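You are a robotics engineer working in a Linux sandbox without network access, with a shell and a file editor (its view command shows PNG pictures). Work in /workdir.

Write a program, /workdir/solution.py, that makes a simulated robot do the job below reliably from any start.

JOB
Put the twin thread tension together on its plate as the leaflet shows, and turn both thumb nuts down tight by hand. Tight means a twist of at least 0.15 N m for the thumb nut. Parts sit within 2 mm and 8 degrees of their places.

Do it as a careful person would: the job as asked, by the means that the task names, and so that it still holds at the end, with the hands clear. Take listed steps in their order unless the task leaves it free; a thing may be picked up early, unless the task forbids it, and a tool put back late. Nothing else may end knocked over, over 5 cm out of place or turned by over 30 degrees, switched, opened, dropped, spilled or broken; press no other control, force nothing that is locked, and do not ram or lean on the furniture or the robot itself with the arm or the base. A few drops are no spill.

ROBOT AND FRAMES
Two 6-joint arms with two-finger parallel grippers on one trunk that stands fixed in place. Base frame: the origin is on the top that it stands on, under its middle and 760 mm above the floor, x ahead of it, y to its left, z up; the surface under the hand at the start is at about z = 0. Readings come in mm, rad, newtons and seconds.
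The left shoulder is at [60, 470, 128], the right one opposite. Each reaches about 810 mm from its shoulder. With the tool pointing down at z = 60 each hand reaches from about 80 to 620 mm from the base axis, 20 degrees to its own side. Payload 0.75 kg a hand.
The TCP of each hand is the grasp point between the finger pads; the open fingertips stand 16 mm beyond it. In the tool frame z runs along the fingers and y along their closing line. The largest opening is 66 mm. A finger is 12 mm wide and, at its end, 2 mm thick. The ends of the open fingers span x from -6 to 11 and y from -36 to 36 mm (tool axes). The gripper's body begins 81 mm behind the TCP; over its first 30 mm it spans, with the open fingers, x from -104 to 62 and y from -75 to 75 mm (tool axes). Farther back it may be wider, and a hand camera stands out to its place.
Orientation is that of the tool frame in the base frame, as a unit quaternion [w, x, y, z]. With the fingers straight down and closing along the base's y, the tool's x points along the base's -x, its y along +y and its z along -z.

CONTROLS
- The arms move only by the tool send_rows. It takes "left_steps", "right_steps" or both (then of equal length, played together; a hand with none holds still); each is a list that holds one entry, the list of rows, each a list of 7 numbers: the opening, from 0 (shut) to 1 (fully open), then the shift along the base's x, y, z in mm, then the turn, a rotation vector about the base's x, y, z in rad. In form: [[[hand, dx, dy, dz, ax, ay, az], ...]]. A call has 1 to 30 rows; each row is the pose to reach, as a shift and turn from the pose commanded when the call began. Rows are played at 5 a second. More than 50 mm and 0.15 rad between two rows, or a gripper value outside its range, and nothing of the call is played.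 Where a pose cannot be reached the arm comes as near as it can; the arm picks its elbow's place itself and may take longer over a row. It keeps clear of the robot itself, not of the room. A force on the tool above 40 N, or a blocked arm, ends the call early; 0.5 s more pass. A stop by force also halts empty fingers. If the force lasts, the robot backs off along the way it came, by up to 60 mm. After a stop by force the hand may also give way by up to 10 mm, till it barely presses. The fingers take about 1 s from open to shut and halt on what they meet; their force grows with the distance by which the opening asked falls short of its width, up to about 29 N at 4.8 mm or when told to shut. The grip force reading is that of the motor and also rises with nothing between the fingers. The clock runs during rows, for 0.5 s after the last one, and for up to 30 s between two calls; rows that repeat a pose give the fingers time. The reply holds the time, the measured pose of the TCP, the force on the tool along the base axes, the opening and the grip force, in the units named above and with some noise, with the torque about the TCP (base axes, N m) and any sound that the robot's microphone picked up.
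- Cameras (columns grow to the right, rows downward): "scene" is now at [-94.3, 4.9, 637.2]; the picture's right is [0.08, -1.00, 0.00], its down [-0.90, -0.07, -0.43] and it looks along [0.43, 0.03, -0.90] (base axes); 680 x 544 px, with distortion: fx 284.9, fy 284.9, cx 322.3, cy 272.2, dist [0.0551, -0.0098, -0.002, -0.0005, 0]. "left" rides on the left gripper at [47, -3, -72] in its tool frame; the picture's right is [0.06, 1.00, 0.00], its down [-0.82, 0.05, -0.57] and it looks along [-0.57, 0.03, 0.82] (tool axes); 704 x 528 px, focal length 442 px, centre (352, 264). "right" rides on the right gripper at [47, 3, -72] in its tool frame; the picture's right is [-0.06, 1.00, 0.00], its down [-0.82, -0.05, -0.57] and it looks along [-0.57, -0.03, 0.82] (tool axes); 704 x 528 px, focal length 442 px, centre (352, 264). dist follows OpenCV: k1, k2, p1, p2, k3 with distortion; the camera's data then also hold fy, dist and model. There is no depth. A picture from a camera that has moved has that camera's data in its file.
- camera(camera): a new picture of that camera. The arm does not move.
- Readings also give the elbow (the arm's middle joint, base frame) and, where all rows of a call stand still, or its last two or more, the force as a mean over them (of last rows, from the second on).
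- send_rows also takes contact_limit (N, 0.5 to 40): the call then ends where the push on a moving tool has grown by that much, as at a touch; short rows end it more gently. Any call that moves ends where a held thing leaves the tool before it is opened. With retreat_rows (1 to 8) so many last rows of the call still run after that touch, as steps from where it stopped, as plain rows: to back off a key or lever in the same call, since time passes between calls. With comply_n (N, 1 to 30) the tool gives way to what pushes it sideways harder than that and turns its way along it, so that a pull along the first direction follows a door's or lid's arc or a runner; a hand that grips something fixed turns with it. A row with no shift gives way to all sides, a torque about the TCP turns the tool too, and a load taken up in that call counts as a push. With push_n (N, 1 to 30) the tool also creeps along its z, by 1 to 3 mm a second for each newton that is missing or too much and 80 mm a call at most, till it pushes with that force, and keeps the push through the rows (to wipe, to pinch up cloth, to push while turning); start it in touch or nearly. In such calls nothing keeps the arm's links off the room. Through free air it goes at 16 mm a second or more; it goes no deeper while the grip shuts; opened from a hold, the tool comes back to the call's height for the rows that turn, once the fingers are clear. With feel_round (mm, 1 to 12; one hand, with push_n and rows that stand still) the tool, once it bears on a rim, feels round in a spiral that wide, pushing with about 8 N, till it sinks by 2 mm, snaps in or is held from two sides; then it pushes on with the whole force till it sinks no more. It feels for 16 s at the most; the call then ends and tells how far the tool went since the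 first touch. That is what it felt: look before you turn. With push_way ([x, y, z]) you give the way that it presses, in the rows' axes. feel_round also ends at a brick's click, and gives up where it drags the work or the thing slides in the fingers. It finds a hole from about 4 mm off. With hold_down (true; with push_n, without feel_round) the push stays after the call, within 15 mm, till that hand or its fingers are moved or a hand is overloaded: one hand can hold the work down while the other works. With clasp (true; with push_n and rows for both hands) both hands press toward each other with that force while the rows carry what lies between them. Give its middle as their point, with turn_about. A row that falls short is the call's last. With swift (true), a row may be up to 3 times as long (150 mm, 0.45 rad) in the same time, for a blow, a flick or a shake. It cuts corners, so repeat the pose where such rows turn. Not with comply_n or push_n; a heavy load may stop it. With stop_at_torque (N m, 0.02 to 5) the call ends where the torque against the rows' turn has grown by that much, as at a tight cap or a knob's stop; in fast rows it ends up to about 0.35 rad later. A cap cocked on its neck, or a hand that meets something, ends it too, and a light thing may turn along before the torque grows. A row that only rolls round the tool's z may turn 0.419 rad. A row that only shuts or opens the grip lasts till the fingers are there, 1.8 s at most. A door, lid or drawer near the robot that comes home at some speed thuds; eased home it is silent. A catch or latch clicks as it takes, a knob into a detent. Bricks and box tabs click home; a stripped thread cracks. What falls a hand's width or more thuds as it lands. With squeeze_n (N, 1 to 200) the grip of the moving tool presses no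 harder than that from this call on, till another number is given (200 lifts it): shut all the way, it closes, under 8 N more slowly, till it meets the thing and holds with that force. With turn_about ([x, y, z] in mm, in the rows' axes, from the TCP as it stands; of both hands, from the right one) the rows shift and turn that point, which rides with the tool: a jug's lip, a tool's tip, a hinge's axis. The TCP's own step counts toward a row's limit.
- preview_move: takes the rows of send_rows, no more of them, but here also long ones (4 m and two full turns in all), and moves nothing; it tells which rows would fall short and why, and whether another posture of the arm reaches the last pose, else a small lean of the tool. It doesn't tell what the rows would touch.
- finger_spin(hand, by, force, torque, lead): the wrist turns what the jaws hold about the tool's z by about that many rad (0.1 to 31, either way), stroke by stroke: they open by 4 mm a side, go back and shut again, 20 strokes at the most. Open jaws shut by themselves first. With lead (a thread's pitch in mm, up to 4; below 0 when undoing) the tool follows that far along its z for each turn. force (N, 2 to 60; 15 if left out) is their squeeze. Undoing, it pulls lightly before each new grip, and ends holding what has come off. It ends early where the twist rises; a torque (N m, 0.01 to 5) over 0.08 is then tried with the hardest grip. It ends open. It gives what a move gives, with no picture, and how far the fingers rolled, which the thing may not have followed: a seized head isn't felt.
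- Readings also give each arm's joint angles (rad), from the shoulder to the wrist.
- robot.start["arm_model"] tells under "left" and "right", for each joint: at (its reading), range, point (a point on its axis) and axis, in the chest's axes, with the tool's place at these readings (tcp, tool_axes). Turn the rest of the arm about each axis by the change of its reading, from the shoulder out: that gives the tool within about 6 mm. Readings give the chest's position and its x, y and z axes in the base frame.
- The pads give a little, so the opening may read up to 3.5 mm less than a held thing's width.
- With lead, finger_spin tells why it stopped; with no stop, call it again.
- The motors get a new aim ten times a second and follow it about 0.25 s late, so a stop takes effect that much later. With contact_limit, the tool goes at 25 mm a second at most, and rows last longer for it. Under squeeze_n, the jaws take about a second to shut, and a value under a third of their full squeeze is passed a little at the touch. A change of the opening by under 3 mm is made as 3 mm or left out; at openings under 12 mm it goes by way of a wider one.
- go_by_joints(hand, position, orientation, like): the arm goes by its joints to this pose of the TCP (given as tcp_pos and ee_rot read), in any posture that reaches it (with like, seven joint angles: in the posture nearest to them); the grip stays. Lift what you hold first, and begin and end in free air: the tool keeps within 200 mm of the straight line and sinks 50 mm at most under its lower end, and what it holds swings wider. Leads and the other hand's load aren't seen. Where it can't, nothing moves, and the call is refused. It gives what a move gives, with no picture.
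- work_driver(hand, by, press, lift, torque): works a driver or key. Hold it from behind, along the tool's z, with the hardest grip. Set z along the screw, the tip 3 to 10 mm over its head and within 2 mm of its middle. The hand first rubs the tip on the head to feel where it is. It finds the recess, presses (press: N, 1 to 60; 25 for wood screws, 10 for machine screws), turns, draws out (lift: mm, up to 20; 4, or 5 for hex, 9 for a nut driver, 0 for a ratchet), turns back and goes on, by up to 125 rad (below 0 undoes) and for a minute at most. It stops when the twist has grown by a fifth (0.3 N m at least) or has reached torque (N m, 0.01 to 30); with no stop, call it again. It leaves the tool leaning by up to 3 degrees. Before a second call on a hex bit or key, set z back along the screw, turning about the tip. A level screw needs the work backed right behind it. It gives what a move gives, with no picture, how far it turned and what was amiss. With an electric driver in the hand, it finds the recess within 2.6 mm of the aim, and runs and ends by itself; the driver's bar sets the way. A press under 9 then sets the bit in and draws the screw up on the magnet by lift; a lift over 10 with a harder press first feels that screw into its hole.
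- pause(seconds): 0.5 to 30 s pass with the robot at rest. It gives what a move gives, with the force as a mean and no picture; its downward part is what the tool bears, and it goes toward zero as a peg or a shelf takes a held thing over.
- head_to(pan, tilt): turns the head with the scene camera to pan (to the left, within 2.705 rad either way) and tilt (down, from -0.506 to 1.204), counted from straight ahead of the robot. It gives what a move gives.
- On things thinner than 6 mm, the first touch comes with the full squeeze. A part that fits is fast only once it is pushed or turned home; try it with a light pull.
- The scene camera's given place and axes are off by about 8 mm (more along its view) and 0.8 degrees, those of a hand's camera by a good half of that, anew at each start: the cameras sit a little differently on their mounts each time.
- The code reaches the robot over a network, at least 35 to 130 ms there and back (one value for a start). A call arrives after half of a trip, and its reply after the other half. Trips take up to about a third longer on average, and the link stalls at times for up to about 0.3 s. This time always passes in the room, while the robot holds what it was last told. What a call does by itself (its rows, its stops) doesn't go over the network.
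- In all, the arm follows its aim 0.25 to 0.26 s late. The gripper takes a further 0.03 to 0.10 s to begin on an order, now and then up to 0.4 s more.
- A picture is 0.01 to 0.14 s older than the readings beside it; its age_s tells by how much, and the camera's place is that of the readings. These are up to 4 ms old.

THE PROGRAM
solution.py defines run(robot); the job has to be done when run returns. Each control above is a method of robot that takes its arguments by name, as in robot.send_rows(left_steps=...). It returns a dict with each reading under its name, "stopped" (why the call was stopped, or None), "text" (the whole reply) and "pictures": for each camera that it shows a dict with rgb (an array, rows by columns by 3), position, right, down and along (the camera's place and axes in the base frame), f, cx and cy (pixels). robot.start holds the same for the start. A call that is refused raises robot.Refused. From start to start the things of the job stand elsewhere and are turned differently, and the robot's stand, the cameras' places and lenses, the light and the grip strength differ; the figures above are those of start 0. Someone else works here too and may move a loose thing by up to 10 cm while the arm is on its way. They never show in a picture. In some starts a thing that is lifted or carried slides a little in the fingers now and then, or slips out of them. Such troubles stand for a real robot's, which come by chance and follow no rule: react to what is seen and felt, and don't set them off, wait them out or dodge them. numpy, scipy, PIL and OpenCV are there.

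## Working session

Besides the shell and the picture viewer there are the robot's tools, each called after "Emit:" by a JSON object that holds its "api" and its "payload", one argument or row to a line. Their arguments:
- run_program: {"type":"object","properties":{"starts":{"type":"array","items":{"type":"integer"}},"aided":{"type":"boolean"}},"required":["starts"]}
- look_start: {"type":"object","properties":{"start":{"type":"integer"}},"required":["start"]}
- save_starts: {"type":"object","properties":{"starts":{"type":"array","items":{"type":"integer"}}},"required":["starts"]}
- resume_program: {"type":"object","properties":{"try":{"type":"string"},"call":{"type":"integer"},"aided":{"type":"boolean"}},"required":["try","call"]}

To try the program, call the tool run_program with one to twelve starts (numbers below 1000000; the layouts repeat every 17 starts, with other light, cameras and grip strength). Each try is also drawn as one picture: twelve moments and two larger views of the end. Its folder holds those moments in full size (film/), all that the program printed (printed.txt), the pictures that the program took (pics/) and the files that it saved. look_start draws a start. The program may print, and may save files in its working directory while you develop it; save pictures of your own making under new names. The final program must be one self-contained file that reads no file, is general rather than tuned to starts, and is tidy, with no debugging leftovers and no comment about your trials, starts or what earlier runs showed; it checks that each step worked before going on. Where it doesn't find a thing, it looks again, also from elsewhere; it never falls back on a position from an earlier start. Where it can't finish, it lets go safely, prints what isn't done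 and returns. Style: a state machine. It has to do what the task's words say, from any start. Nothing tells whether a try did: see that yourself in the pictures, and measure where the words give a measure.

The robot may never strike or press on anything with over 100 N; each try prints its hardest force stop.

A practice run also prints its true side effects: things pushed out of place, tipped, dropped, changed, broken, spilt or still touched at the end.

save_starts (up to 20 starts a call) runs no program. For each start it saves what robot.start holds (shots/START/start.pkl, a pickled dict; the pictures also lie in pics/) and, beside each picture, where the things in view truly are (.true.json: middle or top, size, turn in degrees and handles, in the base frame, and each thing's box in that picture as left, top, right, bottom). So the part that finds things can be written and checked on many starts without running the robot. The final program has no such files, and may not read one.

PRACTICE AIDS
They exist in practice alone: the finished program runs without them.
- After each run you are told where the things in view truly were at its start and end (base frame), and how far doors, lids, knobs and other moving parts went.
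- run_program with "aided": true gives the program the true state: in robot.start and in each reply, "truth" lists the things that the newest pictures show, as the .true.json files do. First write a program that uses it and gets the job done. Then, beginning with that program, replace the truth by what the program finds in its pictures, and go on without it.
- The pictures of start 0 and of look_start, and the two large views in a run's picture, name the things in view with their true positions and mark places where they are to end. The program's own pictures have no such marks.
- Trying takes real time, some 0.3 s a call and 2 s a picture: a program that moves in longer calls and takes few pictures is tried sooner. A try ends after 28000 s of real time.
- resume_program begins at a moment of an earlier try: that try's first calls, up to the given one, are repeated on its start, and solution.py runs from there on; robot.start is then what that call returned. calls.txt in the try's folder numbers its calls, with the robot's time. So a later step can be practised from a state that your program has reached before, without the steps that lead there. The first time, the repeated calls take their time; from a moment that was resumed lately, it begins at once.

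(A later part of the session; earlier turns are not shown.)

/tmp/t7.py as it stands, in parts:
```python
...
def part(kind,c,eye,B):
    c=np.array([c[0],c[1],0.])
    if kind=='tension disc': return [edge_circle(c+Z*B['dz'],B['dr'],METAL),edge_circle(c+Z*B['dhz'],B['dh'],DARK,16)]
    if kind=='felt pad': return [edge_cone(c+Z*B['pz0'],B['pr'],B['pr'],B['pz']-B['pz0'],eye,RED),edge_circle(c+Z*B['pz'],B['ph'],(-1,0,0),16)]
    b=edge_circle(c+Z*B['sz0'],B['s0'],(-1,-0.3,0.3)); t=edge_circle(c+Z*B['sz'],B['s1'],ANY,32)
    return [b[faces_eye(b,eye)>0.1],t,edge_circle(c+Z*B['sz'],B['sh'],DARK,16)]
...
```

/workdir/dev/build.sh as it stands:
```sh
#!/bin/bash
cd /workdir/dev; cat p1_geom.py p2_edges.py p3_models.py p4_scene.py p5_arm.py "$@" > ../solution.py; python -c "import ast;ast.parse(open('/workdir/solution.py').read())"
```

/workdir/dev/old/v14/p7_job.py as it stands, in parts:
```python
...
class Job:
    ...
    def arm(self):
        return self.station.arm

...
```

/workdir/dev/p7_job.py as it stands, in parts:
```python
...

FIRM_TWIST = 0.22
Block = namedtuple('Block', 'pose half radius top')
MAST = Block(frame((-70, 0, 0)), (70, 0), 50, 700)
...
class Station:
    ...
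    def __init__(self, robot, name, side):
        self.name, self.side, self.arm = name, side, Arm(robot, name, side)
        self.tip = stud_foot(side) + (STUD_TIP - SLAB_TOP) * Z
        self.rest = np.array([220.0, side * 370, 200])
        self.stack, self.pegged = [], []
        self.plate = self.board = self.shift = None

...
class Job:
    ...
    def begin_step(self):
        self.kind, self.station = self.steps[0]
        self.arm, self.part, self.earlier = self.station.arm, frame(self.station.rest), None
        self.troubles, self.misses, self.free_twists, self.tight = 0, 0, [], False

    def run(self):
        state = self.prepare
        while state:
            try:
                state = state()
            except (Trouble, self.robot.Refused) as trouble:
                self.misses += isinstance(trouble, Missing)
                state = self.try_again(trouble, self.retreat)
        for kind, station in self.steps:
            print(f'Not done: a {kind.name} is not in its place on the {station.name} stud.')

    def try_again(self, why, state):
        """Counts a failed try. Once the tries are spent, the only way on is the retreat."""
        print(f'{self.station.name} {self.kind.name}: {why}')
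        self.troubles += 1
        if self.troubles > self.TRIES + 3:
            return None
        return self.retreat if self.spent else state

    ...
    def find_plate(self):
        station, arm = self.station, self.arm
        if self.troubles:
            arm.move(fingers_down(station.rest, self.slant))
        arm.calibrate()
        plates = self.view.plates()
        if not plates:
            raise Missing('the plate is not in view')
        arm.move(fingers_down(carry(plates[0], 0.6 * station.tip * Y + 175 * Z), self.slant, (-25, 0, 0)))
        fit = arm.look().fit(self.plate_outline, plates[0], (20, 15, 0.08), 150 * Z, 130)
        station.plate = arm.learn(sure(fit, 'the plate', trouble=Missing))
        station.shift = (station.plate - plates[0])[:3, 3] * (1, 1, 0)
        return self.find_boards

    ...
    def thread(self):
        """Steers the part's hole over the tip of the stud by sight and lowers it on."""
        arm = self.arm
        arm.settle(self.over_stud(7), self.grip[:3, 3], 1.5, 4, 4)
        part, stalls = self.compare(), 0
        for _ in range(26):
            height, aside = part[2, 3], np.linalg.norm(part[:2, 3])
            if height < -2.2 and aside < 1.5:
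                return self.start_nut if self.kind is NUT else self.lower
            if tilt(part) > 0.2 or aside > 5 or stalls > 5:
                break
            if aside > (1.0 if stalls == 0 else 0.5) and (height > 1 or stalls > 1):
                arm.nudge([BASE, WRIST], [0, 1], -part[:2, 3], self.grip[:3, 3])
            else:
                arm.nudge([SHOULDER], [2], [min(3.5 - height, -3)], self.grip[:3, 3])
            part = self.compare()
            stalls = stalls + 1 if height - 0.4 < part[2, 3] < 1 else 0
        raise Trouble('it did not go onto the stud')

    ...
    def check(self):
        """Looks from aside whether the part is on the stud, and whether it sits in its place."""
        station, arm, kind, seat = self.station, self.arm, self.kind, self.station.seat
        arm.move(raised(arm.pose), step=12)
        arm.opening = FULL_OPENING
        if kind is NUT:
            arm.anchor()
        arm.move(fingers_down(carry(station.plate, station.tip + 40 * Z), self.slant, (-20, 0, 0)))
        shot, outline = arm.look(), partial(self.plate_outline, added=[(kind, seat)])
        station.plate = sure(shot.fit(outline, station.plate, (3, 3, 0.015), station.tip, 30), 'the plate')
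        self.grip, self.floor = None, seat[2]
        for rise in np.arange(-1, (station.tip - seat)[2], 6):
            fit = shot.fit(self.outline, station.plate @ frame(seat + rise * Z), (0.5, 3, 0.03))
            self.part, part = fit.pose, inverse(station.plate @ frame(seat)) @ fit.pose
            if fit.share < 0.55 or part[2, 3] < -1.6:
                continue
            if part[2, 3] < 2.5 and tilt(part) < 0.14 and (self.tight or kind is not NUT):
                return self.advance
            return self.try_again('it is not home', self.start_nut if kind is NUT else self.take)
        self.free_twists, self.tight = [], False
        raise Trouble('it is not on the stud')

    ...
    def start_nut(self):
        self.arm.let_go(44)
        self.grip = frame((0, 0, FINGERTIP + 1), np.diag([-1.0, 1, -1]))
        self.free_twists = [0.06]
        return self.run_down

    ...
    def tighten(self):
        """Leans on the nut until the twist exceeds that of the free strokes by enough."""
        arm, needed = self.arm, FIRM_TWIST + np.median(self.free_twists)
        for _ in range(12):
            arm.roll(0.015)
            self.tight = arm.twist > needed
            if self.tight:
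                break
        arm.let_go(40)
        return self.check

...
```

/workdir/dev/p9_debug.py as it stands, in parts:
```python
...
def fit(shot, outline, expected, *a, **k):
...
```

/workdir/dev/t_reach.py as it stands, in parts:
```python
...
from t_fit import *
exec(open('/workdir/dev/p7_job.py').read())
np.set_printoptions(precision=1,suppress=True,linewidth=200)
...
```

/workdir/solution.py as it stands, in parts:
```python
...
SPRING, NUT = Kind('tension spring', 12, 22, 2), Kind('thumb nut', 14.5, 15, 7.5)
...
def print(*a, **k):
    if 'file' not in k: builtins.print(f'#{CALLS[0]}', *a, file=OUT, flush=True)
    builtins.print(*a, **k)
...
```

```bash
cd /workdir; python - <<'E'
p='dev/p7_job.py'; s=open(p).read()
a='''            if fit.share < 0.55 or part[2, 3] < -1.6:
'''
b='''            if fit.share < 0.55 or part[2, 3] < max(rise - 4.5, -kind.height / 3):
'''
assert a in s; open(p,'w').write(s.replace(a,b))
E
n=$(grep -n "left thumb nut: it did not go" runs/027_start10/trace.txt | cut -d: -f1); sed -n "$((n-60)),+100p" runs/027_start10/trace.txt | cut -c1-190 | grep -E "OFFSET|^==|^#|nudge|move " | grep -v "fit " | tail -48
```

```text
   #543 OFFSET [-0.46 -0.78 27.13] tilt [-0.59  0.86] grip [ 4.79  0.03 19.59] [-18.44  -0.08]
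== #543 left thumb nut thread t=1222.2
   #544 l move n=4 daim [ -9  28  39   4 -39  -1] dq [ -3  27  23   5 -33  -3] lead [-3 -8  6  1 -7 -2] at [284.6  15.2 111.9] F [-0.2 -1.   4.1] w 27.7 err [-0.25 -1.12 -0.14]
   #545 OFFSET [-0.3  -0.51  7.  ] tilt [ 0.35 -0.16] grip [ 5.09  0.08 19.18] [-18.64  -0.16]
   #546 l nudge n=2 daim [ 0 11  0  0  0  0] dq [-2  9  5  1 -5 -1] lead [-2 -5  0  0 -2  0] at [285.1  16.  106. ] F [-1.6  3.2  2.5] w 27.7 err 
   #547 OFFSET [-0.58  0.15  1.41] tilt [ 0.88 -0.74] grip [ 5.38  0.09 18.77] [-18.8   -0.31]
   #548 l nudge n=2 daim [0 8 0 0 0 0] dq [ 0  5 -1  1  0 -2] lead [-1 -3  1 -1 -2  1] at [285.2  15.9 103.6] F [-2.9  6.1  2.3] w 27.7 err 
   #549 OFFSET [ 0.08  0.46 -1.1 ] tilt [ 0.49 -0.74] grip [ 5.09  0.02 18.98] [-18.32   0.01]
   #550 l nudge n=2 daim [0 6 0 0 0 0] dq [ 0  1 -1  0  0  0] lead [-1  3  2 -1 -2  2] at [285.4  15.8 103.5] F [ 0.  -2.1 10.2] w 27.7 err 
   #551 OFFSET [ 0.33  0.4  -1.19] tilt [ 0.52 -0.7 ] grip [ 5.11  0.02 18.99] [-18.38   0.05]
   #552 l nudge n=2 daim [0 6 0 0 0 0] dq [-2  5  2 -3 -5  7] lead [ 1  4  0  2  3 -5] at [286.7  16.  100.7] F [-2.4  7.6  3.4] w 27.7 err 
   #553 OFFSET [ 1.65  0.31 -3.66] tilt [-1.19  0.27] grip [ 5.15 -0.13 18.96] [-16.84   1.04]
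   #554 l nudge n=2 daim [0 6 0 0 0 0] dq [ 1  1 -2 -3  2  1] lead [ 0  8  2  5  1 -6] at [286.7  15.9 100.6] F [-0.7  1.   9.2] w 27.7 err 
   #555 OFFSET [ 1.7   0.27 -3.7 ] tilt [-1.22  0.36] grip [ 5.14 -0.16 18.95] [-16.87   1.21]
   #556 l nudge n=2 daim [0 6 0 0 0 0] dq [0 0 0 0 0 0] lead [ 0 14  2  5  1 -6] at [286.7  15.9 100.6] F [-3.6  8.9  8.5] w 27.7 err 
   #557 OFFSET [ 1.68  0.32 -3.71] tilt [-1.14  0.32] grip [ 5.15 -0.14 18.96] [-16.93   1.18]
   #558 l nudge n=2 daim [7 0 0 0 6 0] dq [ 1  0  0 -3  1 -2] lead [ 5 14  2  7  6 -4] at [286.6  15.9 100.7] F [ 2.6 -3.6 14.5] w 27.7 err 
   #559 OFFSET [ 1.85  0.32 -3.72] tilt [-1.44  0.3 ] grip [ 5.03 -0.16 19.  ] [-16.74   1.29]
   #560 l nudge n=2 daim [4 0 0 0 3 0] dq [ 1 -1  2 -2 -2 -2] lead [ 8 15  0 10 11 -2] at [286.6  15.9 100.7] F [ 0.5  5.2 10.2] w 27.7 err 
   #561 OFFSET [ 1.68  0.32 -3.7 ] tilt [-1.26  0.29] grip [ 5.17 -0.17 18.89] [-17.08   1.39]
   #562 l nudge n=2 daim [3 0 0 0 2 0] dq [ 0  1 -2  0  2 -4] lead [12 14  2 10 11  3] at [286.7  15.9 100.7] F [ 3.3 -1.6 12.5] w 27.7 err 
   #563 OFFSET [ 1.67  0.32 -3.65] tilt [-1.19  0.17] grip [ 5.26 -0.15 18.79] [-17.13   1.39]
   #564 l nudge n=2 daim [3 0 0 0 2 0] dq [ 1  1 -1 -3  2  1] lead [14 13  3 13 11  1] at [286.7  15.9 100.7] F [ 5.2 -2.4 12.5] w 27.7 err 
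   #565 OFFSET [ 1.69  0.3  -3.65] tilt [-1.15  0.25] grip [ 5.3  -0.17 18.8 ] [-17.26   1.51]
#565 left thumb nut: it did not go onto the stud
== #565 left thumb nut retreat t=1257.8
   #566 l move n=4 daim [-11 -79 -91  -2  81 -35] dq [  3 -21 -70   9  86 -29] lead [  0 -46 -18   2   6  -5] at [285.5  14.8 131.3] F [ 0.5  1.  -6.8] w 27.7 err [-1.23 -1.13 -0.68]
== #567 left thumb nut bring t=1262.2
   #568 l move n=4 daim [-10   6 -39  21  28  -6] dq [ -8   4 -22  19  20  -8] lead [ -2  -3 -18  -1   8   2] at [285.5  14.3 132.8] F [-7.  15.6 -3.6] w 27.7 err [-0.2  -0.95  0.46]
   #569 OFFSET [ 0.48 -1.32 24.43] tilt [-0.86 -0.01] grip [ 4.99 -0.13 22.8 ] [-16.72   1.31]
== #569 left thumb nut thread t=1263.9
   #570 l move n=4 daim [ -6   8  58  16 -56  12] dq [ -3  10  35  12 -41  16] lead [-5 -4  4  3 -7 -2] at [284.3  14.5 116.5] F [ 0.2 -3.1  4.9] w 27.7 err [-0.79 -1.23  1.1 ]
   #571 l nudge n=2 daim [-2  0  0  0 15  0] dq [-2  0  5  1  6  0] lead [-6 -4 -1  2  3 -2] at [284.2  17.1 114.9] F [ 0.5 -2.7  3. ] w 27.7 err 
   #572 l nudge n=2 daim [ -1   0   0   0 -16   0] dq [ -5   1   1   4 -10  -2] lead [-2 -6 -2 -2 -3  0] at [286.1  16.3 114. ] F [ 0.9 -2.4  4. ] w 27.7 err 
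   #573 OFFSET [0.77 0.55 6.15] tilt [0.62 0.56] grip [ 5.3  -0.26 22.3 ] [-16.84   1.72]
   #574 l nudge n=2 daim [0 8 0 0 0 0] dq [ 1  7  2 -2 -3  3] lead [-2 -4 -3  0  0 -2] at [286.2  16.3 110. ] F [-0.9  3.7  1.3] w 27.7 err 
   #575 OFFSET [0.57 0.84 2.32] tilt [1.12 0.13] grip [ 5.56 -0.23 22.05] [-17.19   1.64]
   #576 l nudge n=2 daim [ 7  0  0  0 -6  0] dq [ 1  4  0  2 -4 -2] lead [ 3 -9 -4 -2 -3  0] at [285.5  15.3 107.9] F [-0.4  2.8  2.2] w 27.7 err 
   #577 OFFSET [-0.07 -0.25  0.31] tilt [ 1.07 -0.05] grip [ 5.37 -0.23 22.29] [-17.02   1.52]
   #578 l nudge n=2 daim [ 0 11  0  0  0  0] dq [ 1  1  2 -1 -8  1] lead [ 2  1 -6 -1  5 -1] at [285.2  14.1 106.5] F [-3.2 11.6  0.8] w 27.7 err 
   #579 OFFSET [-0.27 -1.38 -1.01] tilt [1.07 0.2 ] grip [ 5.41 -0.21 22.25] [-17.06   1.58]
   #580 l nudge n=2 daim [0 6 0 0 0 0] dq [ 1  1 -1 -3  1 -1] lead [ 1  6 -5  2  4 -1] at [285.2  14.  106.4] F [-3.6  8.1  5.2] w 27.7 err 
   #581 OFFSET [-0.22 -1.41 -1.03] tilt [0.97 0.05] grip [ 5.45 -0.22 22.19] [-17.05   1.55]
   #582 l nudge n=2 daim [0 6 0 0 0 0] dq [ 0  3 -6  1  7 -2] lead [ 1  8  1  1 -3  1] at [285.4  14.  106.4] F [-0.4  2.  11.3] w 27.7 err 
   #583 OFFSET [-0.07 -1.35 -1.01] tilt [ 0.95 -0.24] grip [ 5.47 -0.21 22.16] [-17.08   1.43]
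   #584 l nudge n=2 daim [-5  0  0  0 13  0] dq [ 1  0  0 -3  1  1] lead [-4  8  1  3  9  0] at [285.5  14.3 106.4] F [-2.4  1.8  7.7] w 27.7 err 
   #585 OFFSET [ 0.07 -1.   -1.07] tilt [ 0.79 -0.25] grip [ 5.45 -0.23 22.17] [-17.03   1.51]
   #586 l nudge n=2 daim [0 0 0 0 4 0] dq [-3  3  3  0  0  4] lead [-2  5 -2  4 13 -4] at [286.5  15.7 103.8] F [ 0.9 -2.6  7.5] w 27.7 err 
```

```bash
cd /workdir; python - <<'E'
def sub(p,*pairs):
    s=open(p).read()
    for a,b in pairs:
        assert s.count(a)==1,(p,a,s.count(a)); s=s.replace(a,b)
    open(p,'w').write(s)
sub('dev/p7_job.py',
('''if height < -2.2 and aside < 1.5:''','''if height < -2.2 and aside < min(-0.7 * height, 2.5):'''),
('''        self.stack, self.pegged = [], []
''','''        self.stack, self.pegged, self.twist = [], [], 0.0
'''),
('''        self.troubles, self.misses, self.free_twists, self.tight = 0, 0, [], False
''','''        self.troubles, self.misses, self.free_twists = 0, 0, []
'''),
('''            print(f'Not done: a {kind.name} is not in its place on the {station.name} stud.')
''','''            tight = ' and tight' if kind is NUT else ''
            print(f'Not done: a {kind.name} is not in its place{tight} on the {station.name} stud.')
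        if not self.steps:
            print('Done: the nuts are tight at {:.2f} and {:.2f} N m.'.format(*(s.twist for s in self.stations)))
'''),
('''(self.tight or kind is not NUT)''','''(station.twist > FIRM_TWIST or kind is not NUT)'''),
('''        self.free_twists, self.tight = [], False
''','''        self.free_twists, station.twist = [], 0.0
'''),
('''        arm, needed = self.arm, FIRM_TWIST + np.median(self.free_twists)
''','''        station, arm = self.station, self.arm
'''),
('''            self.tight = arm.twist > needed
            if self.tight:
''','''            station.twist = arm.twist - np.median(self.free_twists)
            if station.twist > FIRM_TWIST:
'''),
('''        self.free_twists = [0.06]
''','''        self.free_twists = [WRIST_FRICTION]
'''),
('''FIRM_TWIST = 0.22
''','''FIRM_TWIST, WRIST_FRICTION = 0.22, 0.06
'''),
)
E
dev/build.sh p7_job.py; grep -n "tight" solution.py; sed -n 1,32p solution.py; sed -n '/^    def check/,$p' solution.py
```

```text
1:"""Puts the twin thread tension together on its plate and turns both thumb nuts down tight.
12:    thread -> start_nut -> run_down ... -> tighten -> check -> advance (nut)
877:            tight = ' and tight' if kind is NUT else ''
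878:            print(f'Not done: a {kind.name} is not in its place{tight} on the {station.name} stud.')
880:            print('Done: the nuts are tight at {:.2f} and {:.2f} N m.'.format(*(s.twist for s in self.stations)))
1249:            return self.tighten
1255:    def tighten(self):
"""Puts the twin thread tension together on its plate and turns both thumb nuts down tight.

As in the leaflet, each stud takes a felt pad, two tension discs, a spring with its narrow end up,
and a thumb nut. Each arm serves the stud on its own side. The scene camera finds things roughly.
The hand cameras then fit their outlines, which puts part, stud and fingers into one picture, so
that the errors of the soft arms drop out.

The states of Job, passed once for each part:

    park -> survey -> [find_plate] -> find_boards -> read_board or search -> take -> bring -> thread
    thread -> lower -> check -> advance                                (pad, disc, spring)
    thread -> start_nut -> run_down ... -> tighten -> check -> advance (nut)

A state that fails raises Trouble, which leads to retreat and from there to a new try.
Lengths are in mm, angles in rad, and poses are 4 x 4 matrices.
"""
import math
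from collections import namedtuple
from contextlib import suppress
from functools import partial
from itertools import product

import cv2
import numpy as np
from scipy.spatial.transform import Rotation

X, Y, Z = np.eye(3)


def unit(v):
    return v / np.maximum(np.linalg.norm(v, axis=-1, keepdims=True), 1e-9)

    def check(self):
        """Looks from aside whether the part is on the stud, and whether it sits in its place."""
        station, arm, kind, seat = self.station, self.arm, self.kind, self.station.seat
        arm.move(raised(arm.pose), step=12)
        arm.opening = FULL_OPENING
        if kind is NUT:
            arm.anchor()
        arm.move(fingers_down(carry(station.plate, station.tip + 40 * Z), self.slant, (-20, 0, 0)))
        shot, outline = arm.look(), partial(self.plate_outline, added=[(kind, seat)])
        station.plate = sure(shot.fit(outline, station.plate, (3, 3, 0.015), station.tip, 30), 'the plate')
        self.grip, self.floor = None, seat[2]
        for rise in np.arange(-1, (station.tip - seat)[2], 6):
            fit = shot.fit(self.outline, station.plate @ frame(seat + rise * Z), (0.5, 3, 0.03))
            self.part, part = fit.pose, inverse(station.plate @ frame(seat)) @ fit.pose
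            if fit.share < 0.55 or part[2, 3] < max(rise - 4.5, -kind.height / 3):
                continue
            if part[2, 3] < 2.5 and tilt(part) < 0.14 and (station.twist > FIRM_TWIST or kind is not NUT):
                return self.advance
            return self.try_again('it is not home', self.start_nut if kind is NUT else self.take)
        self.free_twists, station.twist = [], 0.0
        raise Trouble('it is not on the stud')

    def advance(self):
        self.station.stack.append((self.kind, self.station.seat))
        self.steps.pop(0)
        if self.steps:
            self.begin_step()
        return self.park

    # -- turning a nut down

    def start_nut(self):
        self.arm.let_go(44)
        self.grip = frame((0, 0, FINGERTIP + 1), np.diag([-1.0, 1, -1]))
        self.free_twists = [WRIST_FRICTION]
        return self.run_down

    def run_down(self):
        """One stroke: grips the nut and turns it by half a turn, or until it resists."""
        station, arm = self.station, self.arm
        if len(self.free_twists) > 24:
            raise Trouble('it does not run down the thread')
        shot = arm.look()
        self.part = sure(shot.fit(self.outline, self.part, (3, 3, 0.03), NUT.height * Z), 'it')
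        height = self.see_plate(shot, (3, 3, 0.015))[2, 3]
        gap = height + (station.tip - station.seat)[2]
        arm.settle(self.over_stud(height), self.grip[:3, 3], 1.8, 5, 3.5)
        arm.ease(0.6 if gap > 4.5 else 0.2)
        arm.roll(-1.5)
        self.close_on_part()
        try:
            arm.roll(3, step=0.4 if gap > 1.4 else 0.11, stop_at_torque=FIRM_TWIST)
        except Trouble:
            if gap > 1.4:
                raise
            return self.tighten
        self.free_twists.append(arm.twist)
        arm.set_fingers(40)
        arm.roll(-1.5)
        return self.run_down

    def tighten(self):
        """Leans on the nut until the twist exceeds that of the free strokes by enough."""
        station, arm = self.station, self.arm
        for _ in range(12):
            arm.roll(0.015)
            station.twist = arm.twist - np.median(self.free_twists)
            if station.twist > FIRM_TWIST:
                break
        arm.let_go(40)
        return self.check

    # -- when a step has failed

    def retreat(self):
        """Lifts the hand clear, with the part if it still holds it, and picks up the thread again."""
        station, arm = self.station, self.arm
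        if self.free_twists or not self.holds():
            arm.let_go(min(max(arm.width + 10, 2 * self.kind.radius + 16), FULL_OPENING))
        with suppress(Trouble):
            arm.move(raised(arm.pose), step=12)
        arm.anchor()
        if self.grip is None:
            return self.park
        self.part = arm.pose @ self.grip
        if self.holds():
            return self.set_down if self.spent or self.troubles % 3 == 0 else self.bring
        at_stud = apart(self.part[:, 3], carry(station.plate, station.tip)) < 35
        return self.check if at_stud and not self.spent else self.park

    def set_down(self):
        """Stands the part on the bare table, as near to upright as the hand can turn it."""
        arm, station = self.arm, self.station
        place = self.view.free_place(np.array([150, station.side * 200, 10])) + station.shift
        pose = self.reach_for(place + 10 * Z, self.grip[:3, 3], lambda tool: tilt(tool @ self.grip))
        tips = carry(pose, np.vstack([finger_corners(arm.width, side) for side in (1, -1)]))
        pose = lifted(pose, 1 - min(lowest(self.kind, pose @ self.grip), tips[:, 2].min()))
        arm.hop(lifted(pose, 15))
        arm.settle(pose, self.grip[:3, 3], 6, 3, 2, tries=3)
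        arm.let_go(2 * self.kind.radius + 16)
        self.part, self.grip = arm.pose @ self.grip, None
        return self.try_again('it is set down to be taken anew', self.retreat)


def run(robot):
    Job(robot).run()
```

```bash
cd /workdir; python - <<'E'
p='dev/p7_job.py'; s=open(p).read()
a=s[s.index("        for kind, station in self.steps:\n"):s.index("    def try_again(")]
b='''        self.report()

    def report(self):
        for kind, station in self.steps:
            goal = 'turned down tight' if kind is NUT else 'in its place'
            print(f'Not done: a {kind.name} is not {goal} on the {station.name} stud.')
        if not self.steps:
            left, right = (station.twist for station in self.stations)
            print(f'Done: the nuts are tight at {left:.2f} and {right:.2f} N m.')

'''
open(p,'w').write(s.replace(a,b))
E
dev/build.sh p7_job.py; sed -n '/^class Job/,/def slant/p' solution.py; cd /tmp; python -c "
import sys; sys.path.insert(0,'/workdir'); import solution"; md5sum /workdir/solution.py
```

```text
class Job:
    """The state machine. Each state is a method that returns the next state, or None at the end."""
    TRIES, MISSES = 9, 4
    HEAD_POSES = ((0, 1.12), (0.15, 1.04), (-0.15, 1.2))
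    LEANS = (0, 0.2, -0.2, 0.35, -0.35, 0.55, -0.55, -0.7)

    def __init__(self, robot):
        self.robot = robot
        self.stations = [Station(robot, 'left', 1), Station(robot, 'right', -1)]
        self.steps = [(kind, station) for kind in LEAFLET_ORDER for station in self.stations]
        self.view = self.floor = self.grip = None
        self.begin_step()

    def begin_step(self):
        self.kind, self.station = self.steps[0]
        self.arm, self.part, self.earlier = self.station.arm, frame(self.station.rest), None
        self.troubles, self.misses, self.free_twists = 0, 0, []

    def run(self):
        state = self.prepare
        while state:
            try:
                state = state()
            except (Trouble, self.robot.Refused) as trouble:
                self.misses += isinstance(trouble, Missing)
                state = self.try_again(trouble, self.retreat)
        self.report()

    def report(self):
        for kind, station in self.steps:
            goal = 'turned down tight' if kind is NUT else 'in its place'
            print(f'Not done: a {kind.name} is not {goal} on the {station.name} stud.')
        if not self.steps:
            left, right = (station.twist for station in self.stations)
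            print(f'Done: the nuts are tight at {left:.2f} and {right:.2f} N m.')

    def try_again(self, why, state):
        """Counts a failed try. Once the tries are spent, the only way on is the retreat."""
        print(f'{self.station.name} {self.kind.name}: {why}')
        self.troubles += 1
        if self.troubles > self.TRIES + 3:
            return None
        return self.retreat if self.spent else state

    @property
    def spent(self):
        return self.troubles >= self.TRIES or self.misses >= self.MISSES

    @property
    def slant(self):
8a754a7a1812e2f47664afd557b76e53  /workdir/solution.py
```

Emit:
{"api": "run_program", "payload": {
  "starts": [40,41]
}}

```text
start 40: the program ran to its end; ended at 1090 s after 606 calls; force stops 0; side effects: none; picture: runs/028_start40/film.png
truly, at the start (base frame, mm): felt pad middle [92.0, 172.0, 24.0], turned -81.0 degrees; tension disc middle [81.0, 241.0, 24.0], turned -81.0 degrees; tension disc middle [162.0, 183.0, 24.0], turned -81.0 degrees; tension spring middle [150.0, 252.0, 33.0], turned -81.0 degrees; felt pad middle [218.0, -216.0, 24.0], turned -81.0 degrees; tension disc middle [138.0, -158.0, 24.0], turned -81.0 degrees; tension disc middle [207.0, -147.0, 24.0], turned -81.0 degrees; tension spring middle [149.0, -227.0, 33.0], turned -81.0 degrees; thumb nut middle [288.0, 151.0, 8.0], turned -94.0 degrees; thumb nut middle [305.0, -343.0, 8.0], turned 73.0 degrees; leaflet middle [451.0, -21.0, 133.0], turned -97.0 degrees; peg board middle [178.0, -187.0, 14.0], turned -81.0 degrees; peg board middle [121.0, 212.0, 14.0], turned -81.0 degrees
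truly, at the end (base frame, mm): felt pad middle [230.0, 66.0, 48.0], turned 46.0 degrees; tension disc middle [230.0, 67.0, 56.0], turned 43.0 degrees; tension disc middle [230.0, 67.0, 52.0], turned -44.0 degrees; tension spring middle [230.0, 66.0, 69.0], turned -3.0 degrees; felt pad middle [230.0, -6.0, 48.0], turned -139.0 degrees; tension disc middle [230.0, -7.0, 56.0], turned 132.0 degrees; tension disc middle [230.0, -6.0, 52.0], turned -138.0 degrees; tension spring middle [230.0, -6.0, 69.0], turned -179.0 degrees; thumb nut middle [230.0, 66.0, 87.0], turned -54.0 degrees; thumb nut middle [230.0, -6.0, 87.0], turned -100.0 degrees; peg board middle [121.0, 212.0, 14.0], turned -81.0 degrees; peg board middle [178.0, -187.0, 14.0], turned -81.0 degrees; large red heel lift middle [187.0, -630.0, 23.0], turned -90.0 degrees; leaflet middle [399.0, -640.0, 133.0], turned -90.0 degrees; large brown heel lift middle [185.0, -720.0, 23.0], turned -90.0 degrees; lift board middle [188.0, -720.0, 10.0], turned -90.0 degrees
Done: the nuts are tight at 0.26 and 0.27 N m.

start 41: the program ran to its end; ended at 1116 s after 590 calls; force stops 0; side effects: none; picture: runs/028_start41/film.png
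truly, at the start (base frame, mm): felt pad middle [155.0, 216.0, 24.0], turned -85.0 degrees; tension disc middle [149.0, 286.0, 24.0], turned -85.0 degrees; tension disc middle [225.0, 222.0, 24.0], turned -85.0 degrees; tension spring middle [219.0, 291.0, 33.0], turned -85.0 degrees; felt pad middle [262.0, -271.0, 24.0], turned -113.0 degrees; tension disc middle [225.0, -179.0, 24.0], turned -113.0 degrees; tension disc middle [289.0, -206.0, 24.0], turned -113.0 degrees; tension spring middle [198.0, -244.0, 33.0], turned -113.0 degrees; thumb nut middle [30.0, 294.0, 8.0], turned 90.0 degrees; thumb nut middle [89.0, -217.0, 8.0], turned -49.0 degrees; leaflet middle [479.0, 141.0, 133.0], turned -84.0 degrees; peg board middle [187.0, 254.0, 14.0], turned -85.0 degrees; peg board middle [243.0, -225.0, 14.0], turned -113.0 degrees
truly, at the end (base frame, mm): felt pad middle [230.0, 66.0, 48.0], turned 41.0 degrees; tension disc middle [230.0, 66.0, 56.0], turned 32.0 degrees; tension disc middle [231.0, 66.0, 52.0], turned -4.0 degrees; tension spring middle [230.0, 66.0, 69.0], turned -2.0 degrees; felt pad middle [230.0, -6.0, 48.0], turned 163.0 degrees; tension disc middle [230.0, -6.0, 56.0], turned 135.0 degrees; tension disc middle [230.0, -6.0, 52.0], turned 157.0 degrees; tension spring middle [231.0, -6.0, 69.0], turned -178.0 degrees; thumb nut middle [230.0, 66.0, 87.0], turned 165.0 degrees; thumb nut middle [230.0, -6.0, 87.0], turned 162.0 degrees; peg board middle [187.0, 254.0, 14.0], turned -85.0 degrees; peg board middle [244.0, -225.0, 14.0], turned -113.0 degrees; large red heel lift middle [187.0, -630.0, 23.0], turned -90.0 degrees; leaflet middle [399.0, -640.0, 133.0], turned -90.0 degrees; leaflet middle [479.0, 141.0, 133.0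], turned -84.0 degrees; lift board middle [188.0, -720.0, 10.0], turned -90.0 degrees
Done: the nuts are tight at 0.22 and 0.26 N m.
```

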